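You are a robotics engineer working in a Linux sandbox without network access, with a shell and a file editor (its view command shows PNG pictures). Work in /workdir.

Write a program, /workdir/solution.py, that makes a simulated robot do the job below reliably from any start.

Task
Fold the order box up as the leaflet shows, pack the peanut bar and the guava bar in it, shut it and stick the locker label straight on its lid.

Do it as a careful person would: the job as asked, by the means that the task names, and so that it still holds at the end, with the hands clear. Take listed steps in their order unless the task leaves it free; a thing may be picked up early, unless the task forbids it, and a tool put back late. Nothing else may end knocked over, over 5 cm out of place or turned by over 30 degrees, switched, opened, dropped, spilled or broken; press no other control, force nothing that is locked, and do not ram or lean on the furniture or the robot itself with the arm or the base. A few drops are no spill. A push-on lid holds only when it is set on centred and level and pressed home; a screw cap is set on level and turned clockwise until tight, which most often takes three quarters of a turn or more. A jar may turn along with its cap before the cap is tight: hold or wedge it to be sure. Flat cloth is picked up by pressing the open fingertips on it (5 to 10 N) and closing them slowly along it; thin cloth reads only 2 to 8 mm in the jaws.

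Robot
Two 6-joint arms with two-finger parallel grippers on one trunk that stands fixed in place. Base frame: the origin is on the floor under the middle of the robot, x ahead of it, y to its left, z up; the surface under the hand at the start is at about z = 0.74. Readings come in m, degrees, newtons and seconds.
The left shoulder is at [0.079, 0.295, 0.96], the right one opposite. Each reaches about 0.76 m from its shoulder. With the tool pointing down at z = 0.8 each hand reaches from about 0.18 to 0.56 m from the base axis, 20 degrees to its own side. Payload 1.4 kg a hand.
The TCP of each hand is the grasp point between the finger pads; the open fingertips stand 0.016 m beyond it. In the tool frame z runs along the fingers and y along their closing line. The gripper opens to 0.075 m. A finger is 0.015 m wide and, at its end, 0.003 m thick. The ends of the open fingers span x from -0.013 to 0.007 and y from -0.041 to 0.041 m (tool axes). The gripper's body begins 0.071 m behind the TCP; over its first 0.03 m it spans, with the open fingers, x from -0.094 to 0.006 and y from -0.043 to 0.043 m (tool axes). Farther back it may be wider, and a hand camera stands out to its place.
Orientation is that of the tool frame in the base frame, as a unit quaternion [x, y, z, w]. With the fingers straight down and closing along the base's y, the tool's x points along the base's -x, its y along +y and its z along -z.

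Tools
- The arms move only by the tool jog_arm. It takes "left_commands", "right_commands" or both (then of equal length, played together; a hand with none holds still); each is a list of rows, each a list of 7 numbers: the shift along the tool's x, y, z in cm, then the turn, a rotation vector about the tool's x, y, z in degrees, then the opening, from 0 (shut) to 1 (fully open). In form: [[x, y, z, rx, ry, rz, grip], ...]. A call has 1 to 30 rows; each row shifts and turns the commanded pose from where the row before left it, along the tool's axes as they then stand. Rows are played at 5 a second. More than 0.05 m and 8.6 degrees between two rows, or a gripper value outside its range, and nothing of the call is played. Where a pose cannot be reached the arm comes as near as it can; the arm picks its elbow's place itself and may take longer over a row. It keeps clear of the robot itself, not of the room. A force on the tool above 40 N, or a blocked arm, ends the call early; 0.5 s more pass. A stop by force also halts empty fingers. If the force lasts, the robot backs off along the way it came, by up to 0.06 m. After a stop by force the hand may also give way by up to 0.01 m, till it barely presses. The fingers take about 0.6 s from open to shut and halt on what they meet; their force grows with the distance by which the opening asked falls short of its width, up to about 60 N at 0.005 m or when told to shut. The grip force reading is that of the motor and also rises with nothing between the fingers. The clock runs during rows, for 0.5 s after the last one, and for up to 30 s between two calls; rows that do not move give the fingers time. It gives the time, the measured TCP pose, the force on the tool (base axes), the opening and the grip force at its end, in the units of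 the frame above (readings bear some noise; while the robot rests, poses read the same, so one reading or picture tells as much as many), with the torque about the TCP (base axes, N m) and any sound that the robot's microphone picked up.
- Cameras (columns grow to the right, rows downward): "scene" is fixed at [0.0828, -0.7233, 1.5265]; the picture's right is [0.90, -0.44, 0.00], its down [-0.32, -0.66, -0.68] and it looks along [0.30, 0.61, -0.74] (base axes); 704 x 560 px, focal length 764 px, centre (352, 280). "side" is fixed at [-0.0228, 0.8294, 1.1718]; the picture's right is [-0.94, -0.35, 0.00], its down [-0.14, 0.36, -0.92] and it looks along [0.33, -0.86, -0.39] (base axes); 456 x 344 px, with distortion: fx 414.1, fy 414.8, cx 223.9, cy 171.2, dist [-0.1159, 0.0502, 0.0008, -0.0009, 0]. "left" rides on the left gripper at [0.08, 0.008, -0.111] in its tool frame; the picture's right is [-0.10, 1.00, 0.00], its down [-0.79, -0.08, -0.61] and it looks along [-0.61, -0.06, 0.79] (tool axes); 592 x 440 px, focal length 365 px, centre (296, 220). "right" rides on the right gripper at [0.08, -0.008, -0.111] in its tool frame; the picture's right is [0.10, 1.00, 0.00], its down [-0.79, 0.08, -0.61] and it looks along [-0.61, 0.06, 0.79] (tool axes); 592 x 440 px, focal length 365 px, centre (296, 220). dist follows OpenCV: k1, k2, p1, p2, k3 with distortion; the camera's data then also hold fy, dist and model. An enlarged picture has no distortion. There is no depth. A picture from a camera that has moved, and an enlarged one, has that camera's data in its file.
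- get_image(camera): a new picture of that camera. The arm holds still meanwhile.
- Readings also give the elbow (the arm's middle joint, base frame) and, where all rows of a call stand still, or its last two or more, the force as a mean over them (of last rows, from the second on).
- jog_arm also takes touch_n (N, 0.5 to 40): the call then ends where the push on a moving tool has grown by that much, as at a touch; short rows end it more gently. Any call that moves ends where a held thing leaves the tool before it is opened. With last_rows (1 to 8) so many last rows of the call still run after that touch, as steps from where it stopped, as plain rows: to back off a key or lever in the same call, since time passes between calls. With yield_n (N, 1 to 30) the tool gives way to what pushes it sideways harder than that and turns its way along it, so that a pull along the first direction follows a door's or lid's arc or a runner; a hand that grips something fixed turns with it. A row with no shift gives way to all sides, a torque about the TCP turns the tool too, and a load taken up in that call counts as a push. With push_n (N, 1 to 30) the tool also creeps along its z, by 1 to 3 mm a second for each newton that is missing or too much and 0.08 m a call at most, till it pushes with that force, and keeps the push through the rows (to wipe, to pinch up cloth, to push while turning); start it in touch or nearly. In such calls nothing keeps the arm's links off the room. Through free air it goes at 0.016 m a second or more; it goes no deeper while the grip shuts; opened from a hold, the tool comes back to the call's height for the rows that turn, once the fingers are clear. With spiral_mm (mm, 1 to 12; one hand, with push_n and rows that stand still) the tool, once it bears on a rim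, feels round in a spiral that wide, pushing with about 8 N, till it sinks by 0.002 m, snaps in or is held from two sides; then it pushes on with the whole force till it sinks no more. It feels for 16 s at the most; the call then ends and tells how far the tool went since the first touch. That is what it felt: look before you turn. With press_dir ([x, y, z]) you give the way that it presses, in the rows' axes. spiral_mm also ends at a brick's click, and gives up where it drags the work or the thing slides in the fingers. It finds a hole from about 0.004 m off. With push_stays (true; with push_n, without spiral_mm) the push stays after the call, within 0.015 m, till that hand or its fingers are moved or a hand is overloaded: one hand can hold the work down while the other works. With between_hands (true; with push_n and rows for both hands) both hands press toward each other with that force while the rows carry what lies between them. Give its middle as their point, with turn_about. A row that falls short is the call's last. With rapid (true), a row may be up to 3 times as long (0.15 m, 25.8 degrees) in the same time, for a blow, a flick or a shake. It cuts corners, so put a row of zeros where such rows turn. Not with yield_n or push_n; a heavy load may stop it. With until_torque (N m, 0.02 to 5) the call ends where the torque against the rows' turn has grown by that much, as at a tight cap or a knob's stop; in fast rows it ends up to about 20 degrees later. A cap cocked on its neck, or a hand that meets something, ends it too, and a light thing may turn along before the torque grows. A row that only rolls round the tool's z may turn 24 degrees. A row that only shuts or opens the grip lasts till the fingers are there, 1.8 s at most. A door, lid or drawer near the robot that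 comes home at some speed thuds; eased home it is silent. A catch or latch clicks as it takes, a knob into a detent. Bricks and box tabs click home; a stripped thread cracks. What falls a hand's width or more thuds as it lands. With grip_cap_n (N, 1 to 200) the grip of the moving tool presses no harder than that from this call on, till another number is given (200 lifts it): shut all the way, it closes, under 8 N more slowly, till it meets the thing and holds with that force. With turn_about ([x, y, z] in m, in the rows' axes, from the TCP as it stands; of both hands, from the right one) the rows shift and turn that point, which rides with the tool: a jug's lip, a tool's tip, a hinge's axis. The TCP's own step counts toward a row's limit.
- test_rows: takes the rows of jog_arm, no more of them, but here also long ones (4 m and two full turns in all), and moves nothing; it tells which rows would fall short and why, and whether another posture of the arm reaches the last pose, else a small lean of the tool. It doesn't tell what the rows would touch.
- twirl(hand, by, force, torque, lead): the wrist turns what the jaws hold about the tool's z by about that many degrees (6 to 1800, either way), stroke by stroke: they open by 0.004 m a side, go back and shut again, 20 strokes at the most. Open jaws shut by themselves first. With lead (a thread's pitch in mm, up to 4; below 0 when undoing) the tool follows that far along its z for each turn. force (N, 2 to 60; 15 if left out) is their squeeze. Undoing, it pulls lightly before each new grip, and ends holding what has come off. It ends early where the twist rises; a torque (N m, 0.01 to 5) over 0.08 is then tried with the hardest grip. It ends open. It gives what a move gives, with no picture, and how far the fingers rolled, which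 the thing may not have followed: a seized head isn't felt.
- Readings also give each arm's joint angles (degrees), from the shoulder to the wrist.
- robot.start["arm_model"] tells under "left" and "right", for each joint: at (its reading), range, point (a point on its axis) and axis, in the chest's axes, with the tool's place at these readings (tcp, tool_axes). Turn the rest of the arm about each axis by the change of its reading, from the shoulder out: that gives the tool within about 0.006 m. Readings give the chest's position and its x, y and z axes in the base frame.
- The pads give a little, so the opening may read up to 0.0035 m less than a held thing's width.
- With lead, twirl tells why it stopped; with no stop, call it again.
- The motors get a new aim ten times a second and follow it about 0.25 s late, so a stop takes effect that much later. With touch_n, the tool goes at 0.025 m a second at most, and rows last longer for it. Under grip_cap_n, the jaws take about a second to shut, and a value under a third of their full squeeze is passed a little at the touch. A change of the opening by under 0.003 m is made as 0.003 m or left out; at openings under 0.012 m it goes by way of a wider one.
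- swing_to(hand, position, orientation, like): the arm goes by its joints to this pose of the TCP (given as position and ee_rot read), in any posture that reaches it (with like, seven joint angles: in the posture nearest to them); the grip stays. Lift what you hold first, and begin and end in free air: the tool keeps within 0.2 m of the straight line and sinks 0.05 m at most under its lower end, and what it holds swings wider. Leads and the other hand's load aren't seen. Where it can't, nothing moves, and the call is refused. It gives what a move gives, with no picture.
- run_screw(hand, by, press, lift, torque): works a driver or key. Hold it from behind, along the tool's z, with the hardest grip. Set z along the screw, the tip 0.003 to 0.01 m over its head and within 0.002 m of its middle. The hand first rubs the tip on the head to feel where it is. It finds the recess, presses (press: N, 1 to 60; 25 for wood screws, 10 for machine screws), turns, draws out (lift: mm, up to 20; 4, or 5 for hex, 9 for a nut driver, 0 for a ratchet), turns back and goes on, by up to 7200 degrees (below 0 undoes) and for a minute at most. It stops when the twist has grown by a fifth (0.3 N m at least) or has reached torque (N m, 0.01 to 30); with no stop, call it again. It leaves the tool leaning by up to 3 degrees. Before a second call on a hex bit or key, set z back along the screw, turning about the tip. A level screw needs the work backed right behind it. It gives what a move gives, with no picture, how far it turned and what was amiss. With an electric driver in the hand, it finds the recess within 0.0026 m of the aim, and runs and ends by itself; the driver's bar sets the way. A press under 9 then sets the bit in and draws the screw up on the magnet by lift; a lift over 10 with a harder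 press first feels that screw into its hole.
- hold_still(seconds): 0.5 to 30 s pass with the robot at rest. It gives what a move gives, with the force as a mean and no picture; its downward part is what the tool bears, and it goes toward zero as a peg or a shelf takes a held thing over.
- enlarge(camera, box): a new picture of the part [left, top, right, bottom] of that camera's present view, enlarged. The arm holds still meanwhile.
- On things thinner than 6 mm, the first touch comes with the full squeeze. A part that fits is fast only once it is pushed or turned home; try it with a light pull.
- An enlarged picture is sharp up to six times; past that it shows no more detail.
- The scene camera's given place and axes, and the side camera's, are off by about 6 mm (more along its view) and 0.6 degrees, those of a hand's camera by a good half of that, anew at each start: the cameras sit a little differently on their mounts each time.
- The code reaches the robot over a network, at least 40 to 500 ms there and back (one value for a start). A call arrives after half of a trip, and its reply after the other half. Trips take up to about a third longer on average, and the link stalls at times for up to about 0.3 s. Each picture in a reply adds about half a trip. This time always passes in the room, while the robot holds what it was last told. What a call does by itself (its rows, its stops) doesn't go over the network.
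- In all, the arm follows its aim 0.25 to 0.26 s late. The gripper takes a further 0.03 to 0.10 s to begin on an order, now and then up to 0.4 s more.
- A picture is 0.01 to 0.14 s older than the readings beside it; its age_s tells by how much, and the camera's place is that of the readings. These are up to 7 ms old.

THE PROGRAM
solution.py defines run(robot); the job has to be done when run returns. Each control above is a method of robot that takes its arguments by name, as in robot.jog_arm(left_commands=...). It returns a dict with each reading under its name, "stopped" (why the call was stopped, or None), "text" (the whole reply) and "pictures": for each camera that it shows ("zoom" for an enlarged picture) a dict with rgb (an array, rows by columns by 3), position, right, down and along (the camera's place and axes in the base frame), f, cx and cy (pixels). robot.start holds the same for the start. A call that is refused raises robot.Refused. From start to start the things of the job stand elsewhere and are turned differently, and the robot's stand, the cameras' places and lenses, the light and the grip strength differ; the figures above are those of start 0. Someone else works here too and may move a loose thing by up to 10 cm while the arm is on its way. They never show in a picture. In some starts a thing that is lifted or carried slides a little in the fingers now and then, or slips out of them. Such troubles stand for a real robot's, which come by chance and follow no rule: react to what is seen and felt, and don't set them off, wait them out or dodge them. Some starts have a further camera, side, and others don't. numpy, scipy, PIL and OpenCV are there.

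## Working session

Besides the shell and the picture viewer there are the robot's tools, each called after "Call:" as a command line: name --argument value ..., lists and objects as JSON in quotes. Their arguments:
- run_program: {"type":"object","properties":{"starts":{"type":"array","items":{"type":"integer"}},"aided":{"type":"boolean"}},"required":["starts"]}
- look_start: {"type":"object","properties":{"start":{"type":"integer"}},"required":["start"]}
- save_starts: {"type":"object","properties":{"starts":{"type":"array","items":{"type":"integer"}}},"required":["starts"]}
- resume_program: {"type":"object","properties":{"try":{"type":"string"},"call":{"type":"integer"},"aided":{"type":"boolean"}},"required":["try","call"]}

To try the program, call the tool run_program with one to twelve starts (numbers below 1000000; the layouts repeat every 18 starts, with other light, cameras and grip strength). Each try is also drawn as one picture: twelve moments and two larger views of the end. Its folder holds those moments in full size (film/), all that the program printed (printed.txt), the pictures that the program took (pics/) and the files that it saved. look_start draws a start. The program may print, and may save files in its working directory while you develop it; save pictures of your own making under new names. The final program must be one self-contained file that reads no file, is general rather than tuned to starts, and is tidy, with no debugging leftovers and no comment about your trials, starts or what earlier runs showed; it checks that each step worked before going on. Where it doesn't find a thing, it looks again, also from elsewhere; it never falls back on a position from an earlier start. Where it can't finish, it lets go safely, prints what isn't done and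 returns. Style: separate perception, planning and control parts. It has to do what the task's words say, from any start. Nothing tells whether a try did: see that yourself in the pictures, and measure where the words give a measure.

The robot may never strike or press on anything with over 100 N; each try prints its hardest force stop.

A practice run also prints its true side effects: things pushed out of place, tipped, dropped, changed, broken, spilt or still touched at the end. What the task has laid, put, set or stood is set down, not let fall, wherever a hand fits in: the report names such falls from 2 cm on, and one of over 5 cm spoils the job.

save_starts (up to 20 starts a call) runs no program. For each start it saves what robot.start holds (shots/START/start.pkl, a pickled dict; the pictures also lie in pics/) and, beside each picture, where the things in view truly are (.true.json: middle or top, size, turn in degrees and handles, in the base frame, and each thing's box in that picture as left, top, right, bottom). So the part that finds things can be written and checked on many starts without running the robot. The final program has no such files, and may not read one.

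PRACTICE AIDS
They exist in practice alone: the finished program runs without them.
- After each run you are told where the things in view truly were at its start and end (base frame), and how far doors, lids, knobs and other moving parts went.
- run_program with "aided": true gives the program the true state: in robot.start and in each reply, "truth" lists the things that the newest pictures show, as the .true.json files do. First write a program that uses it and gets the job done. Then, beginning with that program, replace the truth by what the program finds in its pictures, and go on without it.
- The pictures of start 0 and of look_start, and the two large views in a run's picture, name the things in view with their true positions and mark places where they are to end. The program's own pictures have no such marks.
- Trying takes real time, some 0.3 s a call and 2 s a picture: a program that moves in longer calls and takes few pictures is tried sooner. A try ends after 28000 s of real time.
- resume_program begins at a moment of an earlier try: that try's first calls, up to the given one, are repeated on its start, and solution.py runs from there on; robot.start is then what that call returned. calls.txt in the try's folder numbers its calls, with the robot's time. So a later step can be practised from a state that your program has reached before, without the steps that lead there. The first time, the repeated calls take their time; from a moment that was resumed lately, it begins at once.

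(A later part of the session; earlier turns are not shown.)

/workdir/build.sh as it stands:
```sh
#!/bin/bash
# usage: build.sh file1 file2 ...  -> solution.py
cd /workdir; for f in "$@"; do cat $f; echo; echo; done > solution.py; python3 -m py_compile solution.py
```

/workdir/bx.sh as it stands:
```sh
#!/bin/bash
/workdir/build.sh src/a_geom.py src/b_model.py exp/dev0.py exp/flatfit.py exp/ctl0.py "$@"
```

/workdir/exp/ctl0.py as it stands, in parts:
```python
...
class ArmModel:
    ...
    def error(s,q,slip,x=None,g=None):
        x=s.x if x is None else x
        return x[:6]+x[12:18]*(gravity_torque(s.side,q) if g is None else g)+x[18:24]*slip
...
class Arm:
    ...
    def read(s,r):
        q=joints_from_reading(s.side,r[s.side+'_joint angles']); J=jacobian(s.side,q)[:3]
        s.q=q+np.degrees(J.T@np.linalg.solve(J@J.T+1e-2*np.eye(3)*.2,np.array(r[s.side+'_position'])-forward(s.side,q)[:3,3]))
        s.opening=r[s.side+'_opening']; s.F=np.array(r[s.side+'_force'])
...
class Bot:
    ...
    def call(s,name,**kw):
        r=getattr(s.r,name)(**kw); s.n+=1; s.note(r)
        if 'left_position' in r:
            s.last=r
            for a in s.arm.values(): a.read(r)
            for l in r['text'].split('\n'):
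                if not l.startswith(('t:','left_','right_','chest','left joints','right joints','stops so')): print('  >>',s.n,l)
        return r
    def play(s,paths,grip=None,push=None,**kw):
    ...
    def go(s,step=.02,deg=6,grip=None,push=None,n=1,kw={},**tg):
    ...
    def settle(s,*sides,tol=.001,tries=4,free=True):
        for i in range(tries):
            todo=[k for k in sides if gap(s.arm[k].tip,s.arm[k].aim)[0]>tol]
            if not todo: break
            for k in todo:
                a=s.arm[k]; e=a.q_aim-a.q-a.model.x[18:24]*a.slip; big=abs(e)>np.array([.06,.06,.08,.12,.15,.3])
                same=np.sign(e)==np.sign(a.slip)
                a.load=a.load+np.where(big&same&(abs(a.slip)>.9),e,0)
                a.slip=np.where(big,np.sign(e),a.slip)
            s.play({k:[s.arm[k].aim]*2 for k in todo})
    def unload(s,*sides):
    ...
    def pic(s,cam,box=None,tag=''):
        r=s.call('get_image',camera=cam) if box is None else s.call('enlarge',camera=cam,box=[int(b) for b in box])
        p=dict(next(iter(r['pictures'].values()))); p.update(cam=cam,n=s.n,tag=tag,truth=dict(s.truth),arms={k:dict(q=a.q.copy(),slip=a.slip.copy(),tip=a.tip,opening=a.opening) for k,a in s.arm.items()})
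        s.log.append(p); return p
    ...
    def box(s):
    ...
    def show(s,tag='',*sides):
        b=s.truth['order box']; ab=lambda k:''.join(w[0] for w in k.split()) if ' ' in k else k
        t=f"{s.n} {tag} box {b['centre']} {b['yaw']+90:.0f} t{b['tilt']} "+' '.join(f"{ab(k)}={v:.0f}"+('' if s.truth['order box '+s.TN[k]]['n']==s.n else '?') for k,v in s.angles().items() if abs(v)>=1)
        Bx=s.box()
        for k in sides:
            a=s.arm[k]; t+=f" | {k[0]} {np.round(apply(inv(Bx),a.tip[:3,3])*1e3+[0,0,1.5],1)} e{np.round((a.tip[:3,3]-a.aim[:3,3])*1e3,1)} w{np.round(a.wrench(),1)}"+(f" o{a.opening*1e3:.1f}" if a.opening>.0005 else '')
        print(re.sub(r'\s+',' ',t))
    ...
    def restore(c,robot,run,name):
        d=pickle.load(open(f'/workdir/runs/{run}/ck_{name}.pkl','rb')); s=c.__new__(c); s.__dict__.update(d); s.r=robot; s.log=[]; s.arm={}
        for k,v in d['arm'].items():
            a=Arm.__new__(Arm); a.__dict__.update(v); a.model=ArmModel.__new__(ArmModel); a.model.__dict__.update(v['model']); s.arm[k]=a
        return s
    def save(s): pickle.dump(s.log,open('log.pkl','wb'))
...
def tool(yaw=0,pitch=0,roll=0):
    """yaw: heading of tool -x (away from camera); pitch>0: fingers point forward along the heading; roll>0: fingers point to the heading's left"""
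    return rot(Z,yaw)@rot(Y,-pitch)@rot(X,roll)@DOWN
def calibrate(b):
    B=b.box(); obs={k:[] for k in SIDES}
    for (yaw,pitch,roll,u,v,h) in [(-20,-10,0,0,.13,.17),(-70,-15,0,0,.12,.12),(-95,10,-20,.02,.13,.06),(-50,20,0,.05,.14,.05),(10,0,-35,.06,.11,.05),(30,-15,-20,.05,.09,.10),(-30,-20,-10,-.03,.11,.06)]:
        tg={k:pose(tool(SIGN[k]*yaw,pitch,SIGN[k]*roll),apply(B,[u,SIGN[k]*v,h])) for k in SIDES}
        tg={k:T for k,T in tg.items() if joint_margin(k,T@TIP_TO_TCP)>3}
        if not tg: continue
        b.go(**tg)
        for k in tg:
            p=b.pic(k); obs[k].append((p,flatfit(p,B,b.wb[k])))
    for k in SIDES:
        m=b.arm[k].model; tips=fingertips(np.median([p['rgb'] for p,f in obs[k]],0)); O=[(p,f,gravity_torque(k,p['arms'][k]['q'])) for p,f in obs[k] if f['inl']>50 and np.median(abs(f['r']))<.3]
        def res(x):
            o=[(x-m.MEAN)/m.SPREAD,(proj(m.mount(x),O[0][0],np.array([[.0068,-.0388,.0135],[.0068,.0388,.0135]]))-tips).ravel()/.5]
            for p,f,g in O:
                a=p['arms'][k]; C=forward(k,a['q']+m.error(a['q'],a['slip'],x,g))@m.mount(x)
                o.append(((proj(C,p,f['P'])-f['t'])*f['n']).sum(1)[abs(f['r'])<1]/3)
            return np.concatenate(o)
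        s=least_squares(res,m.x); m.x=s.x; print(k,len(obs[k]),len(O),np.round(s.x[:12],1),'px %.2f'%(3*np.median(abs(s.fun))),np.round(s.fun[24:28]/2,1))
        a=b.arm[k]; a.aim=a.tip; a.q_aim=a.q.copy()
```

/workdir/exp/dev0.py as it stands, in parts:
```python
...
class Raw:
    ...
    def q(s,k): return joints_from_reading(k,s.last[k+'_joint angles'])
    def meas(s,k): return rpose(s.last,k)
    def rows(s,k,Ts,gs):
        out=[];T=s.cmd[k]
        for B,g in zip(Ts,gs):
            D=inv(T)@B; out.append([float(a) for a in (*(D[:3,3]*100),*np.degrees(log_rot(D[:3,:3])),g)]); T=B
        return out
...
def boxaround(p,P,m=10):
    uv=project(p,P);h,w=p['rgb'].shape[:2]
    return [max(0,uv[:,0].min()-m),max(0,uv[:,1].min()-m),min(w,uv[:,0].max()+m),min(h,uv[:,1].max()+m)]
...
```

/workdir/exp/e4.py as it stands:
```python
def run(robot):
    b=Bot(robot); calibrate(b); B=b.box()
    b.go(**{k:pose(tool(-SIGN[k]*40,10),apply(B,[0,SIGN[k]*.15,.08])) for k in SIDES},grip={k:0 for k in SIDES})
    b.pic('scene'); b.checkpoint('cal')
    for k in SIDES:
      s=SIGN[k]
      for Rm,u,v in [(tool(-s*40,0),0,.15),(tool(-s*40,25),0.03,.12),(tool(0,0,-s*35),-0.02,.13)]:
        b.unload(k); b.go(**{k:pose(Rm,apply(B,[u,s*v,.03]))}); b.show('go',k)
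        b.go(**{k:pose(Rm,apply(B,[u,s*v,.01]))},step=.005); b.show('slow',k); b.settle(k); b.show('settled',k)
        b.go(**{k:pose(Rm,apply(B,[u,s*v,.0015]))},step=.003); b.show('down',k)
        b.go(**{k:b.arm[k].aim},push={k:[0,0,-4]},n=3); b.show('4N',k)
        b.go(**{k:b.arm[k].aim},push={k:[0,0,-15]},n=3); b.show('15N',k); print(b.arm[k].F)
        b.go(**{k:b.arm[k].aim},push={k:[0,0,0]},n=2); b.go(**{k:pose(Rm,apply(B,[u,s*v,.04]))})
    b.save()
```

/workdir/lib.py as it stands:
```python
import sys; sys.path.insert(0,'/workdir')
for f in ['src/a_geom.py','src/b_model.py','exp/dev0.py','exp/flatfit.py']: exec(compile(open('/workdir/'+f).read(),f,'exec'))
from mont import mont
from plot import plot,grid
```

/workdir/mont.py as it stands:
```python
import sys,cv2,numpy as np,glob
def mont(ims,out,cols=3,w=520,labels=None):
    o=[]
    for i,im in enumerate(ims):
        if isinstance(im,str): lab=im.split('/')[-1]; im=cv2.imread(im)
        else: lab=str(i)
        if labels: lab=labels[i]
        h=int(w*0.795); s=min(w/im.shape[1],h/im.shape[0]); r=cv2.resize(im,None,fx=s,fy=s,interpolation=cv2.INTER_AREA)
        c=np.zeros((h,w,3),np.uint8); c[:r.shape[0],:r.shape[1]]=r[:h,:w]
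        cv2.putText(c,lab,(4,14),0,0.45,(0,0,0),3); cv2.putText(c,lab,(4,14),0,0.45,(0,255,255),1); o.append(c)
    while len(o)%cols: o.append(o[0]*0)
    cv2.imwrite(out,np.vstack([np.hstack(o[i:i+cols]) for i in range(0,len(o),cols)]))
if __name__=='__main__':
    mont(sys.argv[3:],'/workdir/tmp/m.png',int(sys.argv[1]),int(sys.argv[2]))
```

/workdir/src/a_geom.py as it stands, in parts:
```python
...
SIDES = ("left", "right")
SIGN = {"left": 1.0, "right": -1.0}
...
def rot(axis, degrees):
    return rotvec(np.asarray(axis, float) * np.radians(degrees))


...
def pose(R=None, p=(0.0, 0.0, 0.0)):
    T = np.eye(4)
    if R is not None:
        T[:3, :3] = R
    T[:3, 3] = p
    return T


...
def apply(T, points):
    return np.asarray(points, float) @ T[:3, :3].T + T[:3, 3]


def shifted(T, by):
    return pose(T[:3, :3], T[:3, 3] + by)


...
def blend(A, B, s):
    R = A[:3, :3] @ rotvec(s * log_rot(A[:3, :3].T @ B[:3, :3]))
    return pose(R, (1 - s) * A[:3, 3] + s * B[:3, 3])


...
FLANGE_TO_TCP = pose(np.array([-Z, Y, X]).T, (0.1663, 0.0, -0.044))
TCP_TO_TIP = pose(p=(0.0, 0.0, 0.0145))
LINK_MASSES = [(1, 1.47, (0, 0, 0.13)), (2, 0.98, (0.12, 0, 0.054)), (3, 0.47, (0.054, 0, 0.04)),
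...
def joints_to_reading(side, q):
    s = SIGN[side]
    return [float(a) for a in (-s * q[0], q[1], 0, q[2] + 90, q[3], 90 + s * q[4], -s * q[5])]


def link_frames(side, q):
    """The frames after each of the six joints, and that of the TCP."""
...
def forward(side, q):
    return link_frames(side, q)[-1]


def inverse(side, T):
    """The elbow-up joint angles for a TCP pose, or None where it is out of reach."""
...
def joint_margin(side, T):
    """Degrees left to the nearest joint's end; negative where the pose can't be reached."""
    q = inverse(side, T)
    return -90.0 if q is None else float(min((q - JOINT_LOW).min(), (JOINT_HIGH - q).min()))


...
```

```bash
cd /workdir && sed 's/box \[[^]]*\] -* *[0-9]* t0//' runs/006_start17/printed.txt | head -32
```

```text
  >> 4 left hand out of reach, approached as far as the arm can: row 4 (row 4: the arm would meet the other arm; short by 0.005 m and 6.0 degrees)
  >> 4 right hand out of reach, approached as far as the arm can: row 4 (row 4: the arm would meet the other arm; short by 0.003 m and 2.0 degrees)
left 7 7 [-0.7  1.6 -2.8  3.   1.8  2.5 -1.3  3.2 -3.2 -0.1  1.  -0.5] px 1.02 [-1.2 -0.8 -1.6  1.6]
right 7 7 [ 0.1 -2.8 -1.8 -2.3  0.9 -1.1  6.   1.2 12.2 -0.6 -2.   0.4] px 0.96 [ 0.9  0.2  1.3 -0.5]
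CHECKPOINT cal 006_start17 23
24 go  | l [-11.3 151.4 59.3] e[-11.2 2.1 27.8] w[ -0. 3.8 -13. ]
25 slow  | l [-11.8 148. 38.1] e[-11.9 -1.3 26.6] w[ -0. 4.4 -12.3]
29 settled  | l [ 5. 151.5 14.3] e[7.5 0.1 2.8] w[ 2.3 6.5 -20.6]
30 down  | l [ 1.7 147.8 4.1] e[ 2.8 -3.1 1.1] w[ 2.4 7.3 -20.3]
31 4N  | l [ 1.5 147.6 3.7] e[ 2.6 -3.3 0.7] w[ 2.4 7.3 -24. ]
32 15N  | l [ 1.2 147.1 2.3] e[ 2.3 -3.8 -0.7] w[ 2.5 7.3 -34. ]
[ 2.3  2.2 19.4]
35 go  | l [ 19.6 146.8 65.3] e[-6.5 26.1 33.8] w[ 9.9 -11.1 -32.6]
36 slow  | l [ 25.9 143.6 42.4] e[-0.4 22.5 30.9] w[ 7.8 -10.3 -30.7]
40 settled  | l [ 15.5 111.5 8.4] e[-12. -14.4 -3.1] w[ -0.7 -4.7 -24.4]
41 down  | l [ 15.7 112.6 6.8] e[-11.7 -13.4 3.8] w[ 2. -7.5 -33.1]
42 4N  | l [ 14.6 111. 6.1] e[-12.8 -14.9 3.1] w[ 1.4 -7.1 -36. ]
43 15N  | l [ 12.8 109.1 4.4] e[-14.8 -16.7 1.4] w[ -0.3 -6. -44. ]
[-0.5 10.4 27.2]
46 go  | l [-32.6 124.4 52.5] e[ -8.5 -11.5 21. ] w[-22.1 4.8 -5.4]
47 slow  | l [-22.5 123. 35.3] e[ 1.5 -13.6 23.8] w[-20.1 -7.3 -23.5]
  >> 48 left hand out of reach, approached as far as the arm can: row 2 (row 2: the arm would meet the robot's body; short by 0.01 m and 3.0 degrees)
51 settled  | l [-31. 142.8 42. ] e[-5.6 6.7 30.5] w[-24.9 5.9 -14.6]
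52 down  | l [-35.2 144. 11.7] e[-9.6 8.3 8.7] w[-23.7 10.7 -6.4]
53 4N  | l [-39.2 146.4 4.4] e[-13.5 11. 1.4] w[-23.3 12.8 -6.1]
54 15N  | l [-40.1 148.5 2.3] e[-25.4 15.4 -0.7] w[-22.5 15.4 -11.4]
[-0.8  0.2 10.3]
57 go  | r [ -3.4 -135.9 60.1] e[-4.9 7.9 28.6] w[ 0.3 -5.3 -12.4]
58 slow  | r [ -3.4 -131.1 40.6] e[-4.7 12.6 29.1] w[ 0.3 -6. -12.6]
  >> 59 stopped in row 2 (right hand): the force on the tool passed its limit at 40 N (the readings are from after the stop); the commanded pose is now the measured one
59 settled  | r [ -18.7 -131.1 9.9] e[0. 0. 0.] w[-0.1 -0.2 -0.3]
60 down  | r [ -12. -137.9 7.8] e[-7.4 4.2 4.8] w[ 1.3 -1.3 -3.1]
```

```bash
cd /workdir && cat > exp/e5.py <<'EOF'
def run(robot):
    R=Raw(robot); rng=np.random.default_rng(0); out=[]
    park={k:pose(tool(-SIGN[k]*20,10),[0.36,SIGN[k]*0.28,0.93]) for k in SIDES}
    R.go(**park,grips={k:0 for k in SIDES},rest=3)
    sc=robot.start['pictures']['scene']
    for Rm in (tool(-20,10),tool(60,10)):
        R.go(left=pose(Rm,[.42,.15,.86]),rest=2)
        R.pic('scene',boxaround(sc,apply(R.cmd['left'],[[x,y,z] for x in(-.12,.1) for y in(-.05,.05) for z in (.02,-.28)])))
    R.go(**park)
    while len(out)<500:
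        ori=lambda k:tool(-SIGN[k]*40+rng.uniform(-110,110),0,0)
        def o(k):
            az=np.radians(-SIGN[k]*55+rng.uniform(-70,70)); return rot([np.sin(az),-np.cos(az),0],rng.uniform(-10,55))@ori(k)
        L=pose(o('left'),[rng.uniform(.33,.45),rng.uniform(0,.1),.82]); E=pose(o('right'),L[:3,3]+rng.uniform(-1,1,3)*[.08,.03,.06]+[0,.03,0])
        P=shifted(E,[0,-.3,0])
        if joint_margin('left',L)<3 or min(joint_margin('right',blend(P,E,s)) for s in (0,.3,.6,1))<3: continue
        g=[float(rng.random()<.3) for _ in range(2)]
        try: r=robot.test_rows(left_commands=R.rows('left',[L,L,L],[g[0]]*3),right_commands=R.rows('right',[park['right'],P,E],[g[1]]*3))
        except robot.Refused as e: print(e); continue
        out.append(dict(L=L,P=P,E=E,g=g,text=r['text']))
    pickle.dump(out,open('probe.pkl','wb')); R.save()
    T=R.meas('left'); print(R.cmd['left'][:3,3],T[:3,3])
    T=shifted(T,[.002,0,0]); t=R.last['t']
    R.last=robot.hold_still(seconds=.5); t=R.last['t']
    R.last=robot.swing_to(hand='left',position=list(T[:3,3]),orientation=list(Rotation.from_matrix(T[:3,:3]).as_quat()),like=R.last['left_joint angles']); R.cmd['left']=T; R.show('left'); print(t,R.last['text'][-330:])
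EOF
./bx.sh exp/e5.py
```

```text
(no output)
```

Call:
run_program --starts '[1]' --aided true

```text
start 1: the program ran to its end; ended at 202 s after 508 calls; force stops 0; side effects: none; picture: runs/007_start1/film.png
truly, at the start (base frame, m): order box middle [0.265, 0.152, 0.741], turned -100.0 degrees; peanut bar middle [0.433, 0.394, 0.748], turned -55.0 degrees; order box inside top [0.269, 0.151, 0.743], turned -100.0 degrees; guava bar middle [0.231, 0.493, 0.748], turned -31.0 degrees; locker label middle [0.44, -0.245, 0.815], turned -91.0 degrees; order box right outer wall middle [0.243, 0.032, 0.741], turned to -0.0 degrees (shut 90.0, open 0.0); order box right wall top middle [0.237, 0.0, 0.741], turned to 0.0 degrees (shut 90.0, open 0.0); order box right back ear middle [0.327, 0.024, 0.741], turned to 0.0 degrees (shut 90.0, open 0.0); order box right inner wall middle [0.232, -0.031, 0.741], turned to 0.0 degrees (shut 90.0, open 0.0); order box right front ear middle [0.162, 0.054, 0.741], turned to -0.0 degrees (shut 90.0, open 0.0); order box back wall middle [0.35, 0.137, 0.741], turned to -0.0 degrees (shut 90.0, open 0.0); order box front wall middle [0.181, 0.167, 0.741], turned to 0.0 degrees (shut 90.0, open 0.0); order box left front ear middle [0.203, 0.28, 0.741], turned to -0.0 degrees (shut 90.0, open 0.0); order box left wall top middle [0.293, 0.304, 0.741], turned to 0.0 degrees (shut 90.0, open 0.0); order box left inner wall middle [0.299, 0.336, 0.741], turned to 0.0 degrees (shut 90.0, open 0.0); order box right lid wing middle [0.414, 0.02, 0.741], turned to 0.0 degrees (shut 90.0, open 0.0)
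truly, at the end (base frame, m): order box middle [0.265, 0.152, 0.741], turned -100.0 degrees; peanut bar middle [0.433, 0.394, 0.748], turned -55.0 degrees; order box inside top [0.269, 0.151, 0.743], turned -100.0 degrees; guava bar middle [0.231, 0.493, 0.748], turned -31.0 degrees; locker label middle [0.44, -0.245, 0.815], turned -91.0 degrees; order box left back ear middle [0.369, 0.25, 0.741], turned to 0.0 degrees (shut 90.0, open 0.0); order box left wall top middle [0.293, 0.304, 0.741], turned to 0.0 degrees (shut 90.0, open 0.0); order box left outer wall middle [0.287, 0.273, 0.741], turned to -0.0 degrees (shut 90.0, open 0.0); order box left inner wall middle [0.299, 0.336, 0.741], turned to 0.0 degrees (shut 90.0, open 0.0); order box left lid wing middle [0.451, 0.223, 0.741], turned to 0.0 degrees (shut 90.0, open 0.0); label feeder middle [0.5, -0.246, 0.777], turned -91.0 degrees; order box back wall middle [0.35, 0.137, 0.741], turned to -0.0 degrees (shut 90.0, open 0.0); order box left front ear middle [0.203, 0.28, 0.741], turned to -0.0 degrees (shut 90.0, open 0.0); order box lid middle [0.432, 0.122, 0.741], turned to -0.0 degrees (shut 90.0, open 0.0); order box front wall middle [0.181, 0.167, 0.741], turned to 0.0 degrees (shut 90.0, open 0.0); order box tuck flap middle [0.511, 0.107, 0.741], turned to -0.0 degrees (shut 90.0, open 0.0)
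truly, parts that move: order box right outer wall turns from 90 (shut) to 0 (open) degrees: -0 at the start, -0 to -0 on the way, -0 at the end; order box right wall top turns from 90 (shut) to 0 (open) degrees: 0 at the start, 0 to 0 on the way, 0 at the end; order box right back ear turns from 90 (shut) to 0 (open) degrees: 0 at the start, 0 to 0 on the way, 0 at the end; order box right inner wall turns from 90 (shut) to 0 (open) degrees: 0 at the start, 0 to 0 on the way, 0 at the end; order box right front ear turns from 90 (shut) to 0 (open) degrees: -0 at the start, -0 to -0 on the way, -0 at the end; order box back wall turns from 90 (shut) to 0 (open) degrees: -0 at the start, -0 to -0 on the way, -0 at the end; order box front wall turns from 90 (shut) to 0 (open) degrees: 0 at the start, 0 to 0 on the way, 0 at the end; order box left front ear turns from 90 (shut) to 0 (open) degrees: -0 at the start, -0 to -0 on the way, -0 at the end
[0.36 0.28 0.93] [0.3678 0.2787 0.9282]
 left t 201.8 cmd [0.3698 0.2787 0.9282] err mm [-3.2 -0.4 -0.7] dq [-0.1 -0.3  0.5  0.2 -0.3  1. ] F [-1.7, 0.4, -0.5]
200.7 983, 0.01, 0.074]
right_force: [6.1, 0.8, 1.3]
right_moment: [-0.07, 0.12, -0.08]
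right_opening: 0.0
right_finger_force: 43.6
right_joint angles: [4.6, 8.2, 0.0, 107.0, 56.4, 88.1, -14.7]
right_elbow: [0.1179, -0.295, 1.221]
chest position: [-0.0002, 0.0001, 0.9599]
chest axes: [[1.0, 0.0, 0.0], [0.0, 1.0, 0.0], [0.0, 0.0, 1.0]]
```

```bash
cd /workdir && python3 -c "
import pickle,re,collections
o=pickle.load(open('runs/007_start1/probe.pkl','rb'))
c=collections.Counter(re.sub(r'\d+\.\d+','#',e['text'])[:170] for e in o)
for t,n in c.most_common(8): print(n,t)
print([re.findall(r'short by ([\d.]+)',e['text']) for e in o[:40]])
"; python3 mont.py 2 700 runs/007_start1/pics/*zoom.png
```

```text
390 right hand would fall short: row 3 (row 3: the arm would meet the other arm; short by # m and # degrees; another posture of the arm reaches the last pose)
99 every row is in reach
5 right hand would fall short: row 3 (row 3: the arm would meet the other arm; short by # m and # degrees; no clear posture reaches the last pose from here; it does with th
4 right hand would fall short: row 2, 3 (row 2: the arm would meet the robot's body; short by # m and # degrees; no clear posture reaches the last pose from here; it does w
1 right hand would fall short: row 2, 3 (row 2: the arm would meet the robot's body; short by # m and # degrees; no clear posture reaches the last pose from here)
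1 right hand would fall short: row 3 (row 3: the arm would meet the robot's body; short by # m and # degrees; no clear posture reaches the last pose from here; it does with
[['0.206'], ['0.055'], ['0.018'], [], ['0.061'], [], ['0.198'], ['0.041'], [], ['0.058'], ['0.166'], ['0.1'], ['0.117'], ['0.022'], ['0.006'], ['0.085'], [], ['0.066'], [], ['0.074'], ['0.048'], ['0.039'], [], [], ['0.195'], ['0.068'], ['0.035'], ['0.088'], ['0.179'], ['0.031'], ['0.088'], [], ['0.146'], ['0.21'], ['0.158'], [], ['0.096'], [], [], ['0.03']]
```

View /workdir/tmp/m.png

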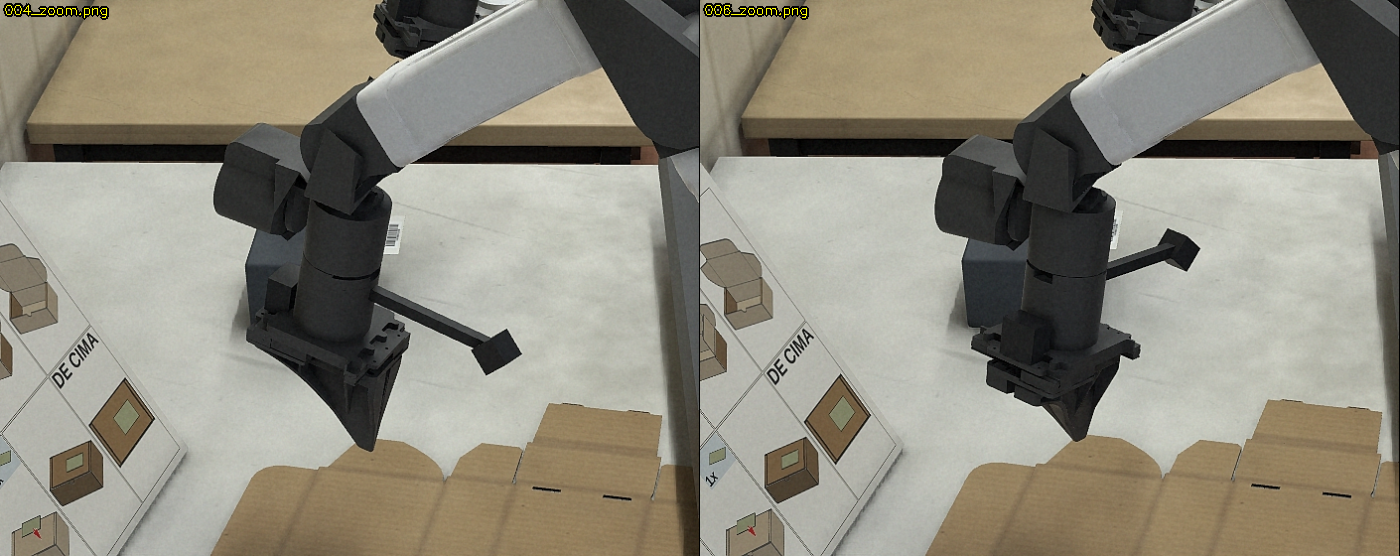

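```bash
cd /workdir && cat >> src/a_geom.py <<'EOF'


def chain_of_balls(a, b, count):
    return np.linspace(a, b, count) / 1000


FINGER_BALLS = np.vstack([chain_of_balls((3, 1.5, 12, 3), (0, 3, -10, 6), 4),
                          chain_of_balls((-2, 5, -20, 8), (-7, 12, -52, 13), 4),
                          chain_of_balls((-3, 1.5, 12, 3), (-17, 3, -11, 6), 4),
                          chain_of_balls((-22, 5, -21, 8), (-42, 10, -52, 13), 4),
                          chain_of_balls((-25, 12, -54, 13), (-80, 8, -62, 12), 4)])
HAND_BALLS = np.vstack([chain_of_balls((x, -30, -77, 17), (x, 30, -77, 17), 4) for x in (-80, -56, -32, -9)]
                       + [chain_of_balls((-44, 0, -105, 32), (-44, 0, -180, 32), 5),
                          chain_of_balls((-80, 0, -100, 15), (-80, 0, -100, 15), 1),
                          chain_of_balls((0, 0, -122, 9), (65, 0, -122, 9), 6)])
CAMERA_BALL = np.array([0.088, 0.009, -0.122, 0.019])
LINK_BALLS = {1: chain_of_balls((0, 0, 0, 38), (0, 0, 264, 42), 8),
              2: chain_of_balls((30, 0, 55, 36), (245, 0, 60, 34), 8),
              3: np.vstack([chain_of_balls((74, 0, 58, 34), (74, 0, 76, 34), 2),
                            chain_of_balls((25, 0, 0, 36), (52, 0, 72, 28), 3)])}


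def hand_balls(side, opening):
    """Balls (x, y, z, radius) that cover the hand, in the TCP's frame."""
    finger = FINGER_BALLS + [0, opening / 2, 0, 0]
    return np.vstack([finger, finger * [1, -1, 1, 1], HAND_BALLS, CAMERA_BALL * [1, SIGN[side], 1, 1]])


def arm_balls(side, q, opening):
    """Balls (x, y, z, radius) that cover the whole arm, in the base frame."""
    frames = link_frames(side, q)
    parts = [(frames[-1], hand_balls(side, opening))] + [(frames[i], b) for i, b in LINK_BALLS.items()]
    return np.vstack([np.column_stack([apply(F, b[:, :3]), b[:, 3]]) for F, b in parts])


def ball_distances(a, b):
    return np.linalg.norm(a[:, None, :3] - b[None, :, :3], axis=2) - a[:, None, 3] - b[None, :, 3]
EOF
cat > tmp/probe.py <<'EOF'
exec(open('/workdir/lib.py').read())
import re,collections
o=pickle.load(open('runs/007_start1/probe.pkl','rb'))
names=['fin']*40+['plate']*16+['cyl']*5+['plug']+['rod']*6+['cam']+['upper']*8+['fore']*8+['j5']*2+['l4']*3
G=collections.defaultdict(list); free=collections.defaultdict(list)
for e in o:
    m=re.search(r'row 3: the arm would meet the other arm; short by ([\d.]+)',e['text'])
    if not m and 'every' not in e['text']: continue
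    T=shifted(e['E'],[0,-float(m.group(1)) if m else 0,0])
    D=ball_distances(arm_balls('left',inverse('left',e['L']),0),arm_balls('right',inverse('right',T),0))
    i,j=np.unravel_index(D.argmin(),D.shape); (G if m else free)[tuple(sorted((names[i],names[j])))].append(D.min()*1e3)
for k,v in sorted(G.items()): print(k,len(v),np.percentile(v,[0,25,50,75,100]).round(), 'free min',np.round(min(free[k])) if free[k] else '')
for k,v in free.items():
    if k not in G: print('free',k,np.round(min(v)))
EOF
python3 tmp/probe.py
```

```text
('cam', 'cam') 3 [-18. -17. -17. -12.  -7.] free min 2.0
('cam', 'cyl') 23 [-43. -20. -12.  -7.  -3.] free min 0.0
('cam', 'j5') 14 [-10.  -7.  -6.  -4.  -1.] free min -7.0
('cam', 'l4') 1 [-4. -4. -4. -4. -4.] free min 
('cam', 'plate') 12 [-31. -25. -22. -15.   8.] free min -32.0
('cam', 'plug') 3 [-18. -16. -14. -12. -10.] free min -13.0
('cam', 'rod') 5 [-17. -16. -15. -15. -11.] free min -16.0
('cyl', 'fin') 3 [-34. -31. -28. -26. -25.] free min 
('cyl', 'j5') 18 [-22. -11.  -8.  -6.  -4.] free min -6.0
('cyl', 'plate') 6 [-33. -30. -19.  -8.   1.] free min 
('cyl', 'rod') 2 [-35. -32. -29. -26. -22.] free min -20.0
('fin', 'plate') 65 [-27. -21. -15. -10.   3.] free min -25.0
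('fin', 'plug') 2 [-14. -11.  -8.  -5.  -1.] free min 
('fin', 'rod') 4 [-19. -11.  -3.   3.   9.] free min -2.0
('fore', 'fore') 1 [9. 9. 9. 9. 9.] free min 
('fore', 'j5') 6 [-11.  -7.   6.  10.  11.] free min 
('j5', 'j5') 63 [-19. -12.  -7.  -4.   2.] free min 
('j5', 'l4') 41 [-12.  -4.  -1.   2.   9.] free min 
('j5', 'plate') 38 [-15.  -7.  -3.  -0.   6.] free min 5.0
('j5', 'plug') 2 [1. 1. 1. 1. 1.] free min 
('j5', 'rod') 8 [-13. -11.  -8.  -6.  -4.] free min 
('plate', 'plate') 59 [-32. -25. -20. -14.  -2.] free min -29.0
('plate', 'plug') 3 [-23. -23. -23. -15.  -8.] free min 
('plate', 'rod') 11 [-21. -18. -16. -13.  -1.] free min -23.0
('rod', 'rod') 2 [-10.  -9.  -8.  -7.  -6.] free min 
free ('cam', 'fin') -27.0
free ('fin', 'fin') -18.0
free ('plug', 'rod') -11.0
```

```bash
cd /workdir
python3 - <<'EOF'
s=open('/workdir/exp/ctl0.py').read()
s=s.replace("""                break
        return r
    def go""","""                break
            short=[k for k in paths if k+' hand out of reach' in r['text']]
            if short:
                for k in paths: s.resync(k)
                break
        return r
    def resync(s,k):
        a=s.arm[k]; T=forward(k,a.q)
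        s.call('swing_to',hand=k,position=list(T[:3,3]),orientation=list(Rotation.from_matrix(T[:3,:3]).as_quat()),like=joints_to_reading(k,a.q))
        a.cmd=T; a.slip*=0; a.load*=0; a.push=np.zeros(3); a.aim=a.tip; a.q_aim=a.q.copy()
    def go""")
s=s.replace("""    for (yaw,pitch,roll,u,v,h) in [""","""    park={k:pose(tool(SIGN[k]*0,0),[0.3,SIGN[k]*0.36,0.93]) for k in SIDES}
    for side,(yaw,pitch,roll,u,v,h) in [(k,c) for k in SIDES for c in [""").replace("-.03,.11,.06)]:","-.03,.11,.06)]]:").replace("SIGN[k]*v,h])) for k in SIDES}","SIGN[k]*v,h])) for k in [side]}").replace("        b.go(**tg)\n","        b.go(**dict(park,**tg))\n")
open('/workdir/exp/ctl0.py','w').write(s)
EOF
cat >> exp/e4.py <<'EOF'
    print('\n'*1500)
EOF
./bx.sh exp/e4.py
```

```text
(no output)
```

Call:
run_program --starts '[17]' --aided true

```text
start 17: the program ran to its end; ended at 127 s after 96 calls; force stops 0; side effects: none; picture: runs/008_start17/film.png
truly, at the start (base frame, m): order box middle [0.329, 0.022, 0.741], turned -93.0 degrees; peanut bar middle [0.217, 0.393, 0.748], turned 100.0 degrees; order box inside top [0.333, 0.022, 0.743], turned -93.0 degrees; guava bar middle [0.435, 0.34, 0.748], turned 19.0 degrees; locker label middle [0.405, -0.236, 0.815], turned -94.0 degrees; order box right front ear middle [0.238, -0.088, 0.741], turned to -0.0 degrees (shut 90.0, open 0.0); order box front wall middle [0.244, 0.027, 0.741], turned to 0.0 degrees (shut 90.0, open 0.0); order box right outer wall middle [0.322, -0.1, 0.741], turned to -0.0 degrees (shut 90.0, open 0.0); order box right wall top middle [0.32, -0.133, 0.741], turned to 0.0 degrees (shut 90.0, open 0.0); order box left inner wall middle [0.341, 0.208, 0.741],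 turned to 0.0 degrees (shut 90.0, open 0.0); order box right inner wall middle [0.318, -0.164, 0.741], turned to 0.0 degrees (shut 90.0, open 0.0); order box left wall top middle [0.339, 0.177, 0.741], turned to 0.0 degrees (shut 90.0, open 0.0); order box right back ear middle [0.406, -0.098, 0.741], turned to 0.0 degrees (shut 90.0, open 0.0); order box back wall middle [0.415, 0.017, 0.741], turned to -0.0 degrees (shut 90.0, open 0.0); order box left outer wall middle [0.337, 0.144, 0.741], turned to -0.0 degrees (shut 90.0, open 0.0); order box left front ear middle [0.252, 0.142, 0.741], turned to -0.0 degrees (shut 90.0, open 0.0)
truly, at the end (base frame, m): order box middle [0.329, 0.026, 0.742], turned -94.0 degrees; peanut bar middle [0.217, 0.393, 0.748], turned 100.0 degrees; order box inside top [0.333, 0.026, 0.743], turned -94.0 degrees; guava bar middle [0.435, 0.34, 0.748], turned 19.0 degrees; locker label middle [0.405, -0.236, 0.815], turned -94.0 degrees; order box left outer wall middle [0.337, 0.148, 0.742], turned to 0.0 degrees (shut 90.0, open 0.0); order box right outer wall middle [0.322, -0.096, 0.742], turned to -0.0 degrees (shut 90.0, open 0.0); order box left wall top middle [0.34, 0.18, 0.742], turned to 0.2 degrees (shut 90.0, open 0.0); order box right wall top middle [0.319, -0.129, 0.742], turned to 0.4 degrees (shut 90.0, open 0.0); order box right inner wall middle [0.317, -0.16, 0.742], turned to 0.0 degrees (shut 90.0, open 0.0); order box left inner wall middle [0.342, 0.212, 0.742], turned to -0.0 degrees (shut 90.0, open 0.0); order box left front ear middle [0.253, 0.146, 0.742], turned to 0.0 degrees (shut 90.0, open 0.0); order box right front ear middle [0.238, -0.083, 0.742], turned to 0.0 degrees (shut 90.0, open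 0.0); order box right back ear middle [0.406, -0.094, 0.742], turned to 0.0 degrees (shut 90.0, open 0.0); order box left back ear middle [0.421, 0.135, 0.742], turned to 0.0 degrees (shut 90.0, open 0.0); order box front wall middle [0.244, 0.031, 0.742], turned to 0.0 degrees (shut 90.0, open 0.0)
truly, parts that move: order box right front ear turns from 90 (shut) to 0 (open) degrees: -0 at the start, -0 to -0 on the way, 0 at the end; order box front wall turns from 90 (shut) to 0 (open) degrees: 0 at the start, 0 to 0 on the way, 0 at the end; order box right outer wall turns from 90 (shut) to 0 (open) degrees: -0 at the start, -0 to -0 on the way, -0 at the end; order box right wall top turns from 90 (shut) to 0 (open) degrees: 0 at the start, 0 to 0.4 on the way, 0.4 at the end; order box left inner wall turns from 90 (shut) to 0 (open) degrees: 0 at the start, 0 to 0 on the way, -0 at the end; order box right inner wall turns from 90 (shut) to 0 (open) degrees: 0 at the start, 0 to 0 on the way, 0 at the end; order box left wall top turns from 90 (shut) to 0 (open) degrees: 0 at the start, 0 to 0.2 on the way, 0.2 at the end; order box right back ear turns from 90 (shut) to 0 (open) degrees: 0 at the start, 0 to 0 on the way, 0 at the end
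settled box [0.329, 0.022, 0.742] -3 t0 | r [ 29.9 -121.8 10.7] e[-0.6 -2.3 -0.8] w[-0.3 -0.1 1.2]
81 down box [0.329, 0.022, 0.742] -3 t0 | r [ 30.2 -121.7 8.5] e[-0.3 -2.3 5.5] w[ 1.6 1.3 -5.5]
82 4N box [0.329, 0.022, 0.742] -3 t0 | r [ 30. -122.3 8. ] e[-0.7 -2.6 5. ] w[ 1.5 1.4 -9.3]
83 15N box [0.329, 0.022, 0.742] -3 t0 | r [ 29.1 -123.4 6.8] e[-1.6 -3.6 3.8] w[ 1. 1. -19.6]
[-2.4 -2.3 26.1]
86 go box [0.329, 0.022, 0.742] -3 t0 | r [ -23.2 -133.9 27.3] e[-3.8 -3.7 -4.2] w[0.1 0.1 2.1]
87 slow box [0.329, 0.022, 0.742] -3 t0 | r [ -23.4 -132.1 9. ] e[-3.8 -1.9 -2.5] w[ 0.2 -0.9 1.6]
91 settled box [0.329, 0.022, 0.742] -3 t0 | r [ -21.7 -130.3 9.9] e[-2.1 -0.2 -1.6] w[ 0.1 -0.8 1.5]
92 down box [0.33, 0.025, 0.742] -4 t0 | r [ -21.4 -130.5 8. ] e[-3. 3. 5.] w[ 0.3 0.5 -2.3]
93 4N box [0.33, 0.026, 0.742] -4 t0 | r [ -21.3 -131.2 7.1] e[-2.7 2.8 4.1] w[ 0.2 0.2 -5.8]
94 15N box [0.33, 0.026, 0.742] -4 t0 | r [ -21.4 -132.2 5.9] e[-2.9 1.8 2.9] w[ 0. -0.2 -16.5]
[ 1.4 -2.4 23.2]
```

```bash
cd /workdir && sed 's/box \[[^]]*\] -* *[0-9]* t0//' runs/008_start17/printed.txt | grep . | head -62
```

```text
left 7 7 [-0.3  1.1 -2.5  3.4  1.7  2.7 -0.6  3.4 -3.1 -0.1  0.6 -0.3] px 1.10 [-0.6 -0.6 -1.1  0.8]
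right 7 7 [ 0.  -2.2  0.3 -2.2  0.6 -0.5  3.9  0.9 12.3 -0.7 -1.1  0.4] px 0.78 [ 0.4  0.   1.  -0.4]
CHECKPOINT cal 008_start17 30
31 go  | l [ -1.4 150.9 29.9] e[-0.8 0.8 -1.6] w[ 0.1 -0.1 1. ]
32 slow  | l [ -2.3 151.4 9.6] e[-1.6 1.4 -1.9] w[-0.1 -0.2 1.5]
36 settled  | l [ -2.8 151.7 11.7] e[-2.1 1.7 0.2] w[ 0.2 -0.3 -0.1]
37 down  | l [ -2.7 151.4 3.9] e[-2.1 1.5 0.9] w[ 0.1 -0.3 -0.5]
38 4N  | l [ -2.8 151.3 3.4] e[-2.2 1.4 0.4] w[ 0. -0.2 -4.1]
39 15N  | l [ -3.1 151.3 2. ] e[-2.5 1.4 -1. ] w[ -0.1 -0.1 -14.1]
[ 0.7  0.7 18.8]
42 go  | l [ 22.2 124.2 28.2] e[-7. 4.6 -3.3] w[ 1.2 -1.1 -0.3]
43 slow  | l [ 25.6 122.5 8.8] e[-3.8 2.7 -2.7] w[0. 0.1 1.1]
47 settled  | l [ 30.4 120.7 13.1] e[0.9 0.6 1.6] w[-0.3 -0.2 -0.4]
48 down  | l [ 29.1 120.8 7.3] e[-0.3 0.8 4.3] w[ 1.4 -1.5 -4.7]
49 4N  | l [ 28.5 120.8 6.6] e[-0.9 0.9 3.6] w[ 1.1 -1.4 -8. ]
50 15N  | l [ 26.3 122. 4.4] e[-3.1 2.2 1.4] w[ 0.4 -0.8 -17.5]
[-1.6  1.9 24.2]
53 go  | l [-24.8 132.3 27.9] e[-4.2 2.5 -3.6] w[0.4 0.4 1.7]
54 slow  | l [-23.9 131.5 9.7] e[-3.3 1.7 -1.8] w[0.2 0.2 0.8]
58 settled  | l [-21.3 130.7 8.6] e[-0.7 0.7 -2.9] w[0.1 2.2 2.9]
59 down  | l [-22.3 130.9 4.3] e[-1.8 1. 1.3] w[ 0.4 0. -0.6]
60 4N  | l [-22.7 131.9 3.7] e[-2.1 2. 0.7] w[ 0.3 0.1 -4.7]
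61 15N  | l [-22.9 133. 1.3] e[-2.2 3.1 -1.7] w[ 0. 1. -14.6]
[ 0.9 -0.8 16.9]
64 go  | r [ -0.9 -150.8 29.5] e[-1.3 -0.8 -2. ] w[0.1 0. 1.3]
65 slow  | r [ -2. -151.3 9.2] e[-2.5 -1.2 -2.3] w[0.3 0.2 1.4]
69 settled  | r [ 4.9 -146.5 12.7] e[4.7 3.2 1.2] w[-0.3 -0.2 -0.1]
70 down  | r [ 3. -148.2 6.1] e[2.6 1.3 3.1] w[-0.1 0.1 -1.3]
71 4N  | r [ 2.9 -148.2 5.9] e[2.5 1.3 2.9] w[-0.1 0.1 -5.2]
72 15N  | r [ 2.3 -148.4 5.1] e[1.9 1.2 2.1] w[ -0.1 0.1 -15.6]
[ 2.5  2.3 22.9]
75 go  | r [ 21.9 -124.4 27.9] e[-8.7 -4.5 -3.6] w[ 1. 0.8 -0.3]
76 slow  | r [ 26.5 -121. 9. ] e[-4. -1.3 -2.5] w[ 0.1 -0.2 1.1]
80 settled  | r [ 29.9 -121.8 10.7] e[-0.6 -2.3 -0.8] w[-0.3 -0.1 1.2]
81 down  | r [ 30.2 -121.7 8.5] e[-0.3 -2.3 5.5] w[ 1.6 1.3 -5.5]
82 4N  | r [ 30. -122.3 8. ] e[-0.7 -2.6 5. ] w[ 1.5 1.4 -9.3]
83 15N  | r [ 29.1 -123.4 6.8] e[-1.6 -3.6 3.8] w[ 1. 1. -19.6]
[-2.4 -2.3 26.1]
86 go  | r [ -23.2 -133.9 27.3] e[-3.8 -3.7 -4.2] w[0.1 0.1 2.1]
87 slow  | r [ -23.4 -132.1 9. ] e[-3.8 -1.9 -2.5] w[ 0.2 -0.9 1.6]
91 settled  | r [ -21.7 -130.3 9.9] e[-2.1 -0.2 -1.6] w[ 0.1 -0.8 1.5]
92 down  | r [ -21.4 -130.5 8. ] e[-3. 3. 5.] w[ 0.3 0.5 -2.3]
93 4N  | r [ -21.3 -131.2 7.1] e[-2.7 2.8 4.1] w[ 0.2 0.2 -5.8]
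94 15N  | r [ -21.4 -132.2 5.9] e[-2.9 1.8 2.9] w[ 0. -0.2 -16.5]
[ 1.4 -2.4 23.2]
```

```bash
cd /workdir && sed -i 's/TCP_TO_TIP = pose(p=(0.0, 0.0, 0.0145))/TCP_TO_TIP = pose(p=(0.0, 0.0, 0.016))/' src/a_geom.py && python3 - <<'EOF'
s=open('/workdir/exp/ctl0.py').read()
i=s.index("                a=s.arm[k]; e=a.q_aim"); j=s.index("            s.play({k:[s.arm[k].aim]*2")
s=s[:i]+"""                a=s.arm[k]; e=a.q_aim-a.q-a.model.x[18:24]*a.slip
                new=np.clip(a.slip+.8*e/.15,-1,1); a.load=a.load+.8*e-(new-a.slip)*.15; a.slip=new
"""+s[j:]
s=s.replace("s.arm[k]=a\n        return s","s.arm[k]=a; a.aim=forward(k,a.q_aim+a.model.error(a.q_aim,a.slip*0))@TCP_TO_TIP\n        return s")
s+='''
TIPC=np.array([[x,y,0] for x in(-.007,.007) for y in(-.003,.003)])
def at(B,Rm,p,low=True):
    """tip pose in box coords (mm; z above table) with lowest corner at height z"""
    Rm=B[:3,:3]@Rm; P=apply(B,np.array(p,float)/1e3-[0,0,.0015])
    if low: P[2]-=(TIPC@Rm.T)[:,2].min()
    return pose(Rm,P)
def run(robot):
    try: main(robot)
    finally: print('\\n'*2500)
'''
open('/workdir/exp/ctl0.py','w').write(s)
EOF
cat > exp/e6.py <<'EOF'
def main(robot):
    b=Bot.restore(robot,'008_start17','cal'); B=b.box()
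    Rh=tool(40,10,0); Rl=tool(0,10,-12)
    b.go(right=at(B,Rh,[-85,-50,20]),left=at(B,Rl,[-80,155,20]))
    b.go(right=at(B,Rh,[-85,-50,3]),left=at(B,Rl,[-80,155,0]),step=.004)
    b.go(right=b.arm['right'].aim,push={'right':[0,0,-12]},n=3); b.pic('scene'); b.show('hold','left','right')
    b.go(left=at(B,Rl,[-80,146,0]),step=.003); b.show('edge','left')
    b.go(left=b.arm['left'].aim,push={'left':[0,-2.5,0]},n=3); b.show('push','left')
    for a in (5,10,20,30):
        b.go(left=at(B,Rl,[-80,93+53*np.cos(np.radians(a)),53*np.sin(np.radians(a))]),step=.003,push={'left':[0,-2.5*(1-a/30),0]}); b.show(f'arc{a}','left')
    b.pic('left'); b.pic('scene')
    Rl=tool(0,10,-30)
    def P(a,r=40): a=np.radians(a); return at(B,Rl,[-80,90+r*np.cos(a)+4.5*np.sin(a),1.5+r*np.sin(a)-4.5*np.cos(a)],False)
    for top in (45,70,90,110,130,150):
        b.go(left=[P(a) for a in np.linspace(35,top,6)],step=.008); b.show(f'to{top}','left')
        b.go(left=[P(a) for a in np.linspace(top,20,6)],step=.008); b.show(f'  back','left')
    b.go(left=at(B,Rl,[-80,170,30]))
    for i in range(3): b.call('hold_still',seconds=5); b.show('wait')
    b.save()
EOF
./bx.sh exp/e6.py; cat > out.sh <<'EOF'
#!/bin/bash
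d=${1:-$(ls -d /workdir/runs/* | tail -1)}; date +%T; echo $d; grep . $d/printed.txt | cut -c1-260
EOF
chmod +x out.sh
```

```text
(no output)
```

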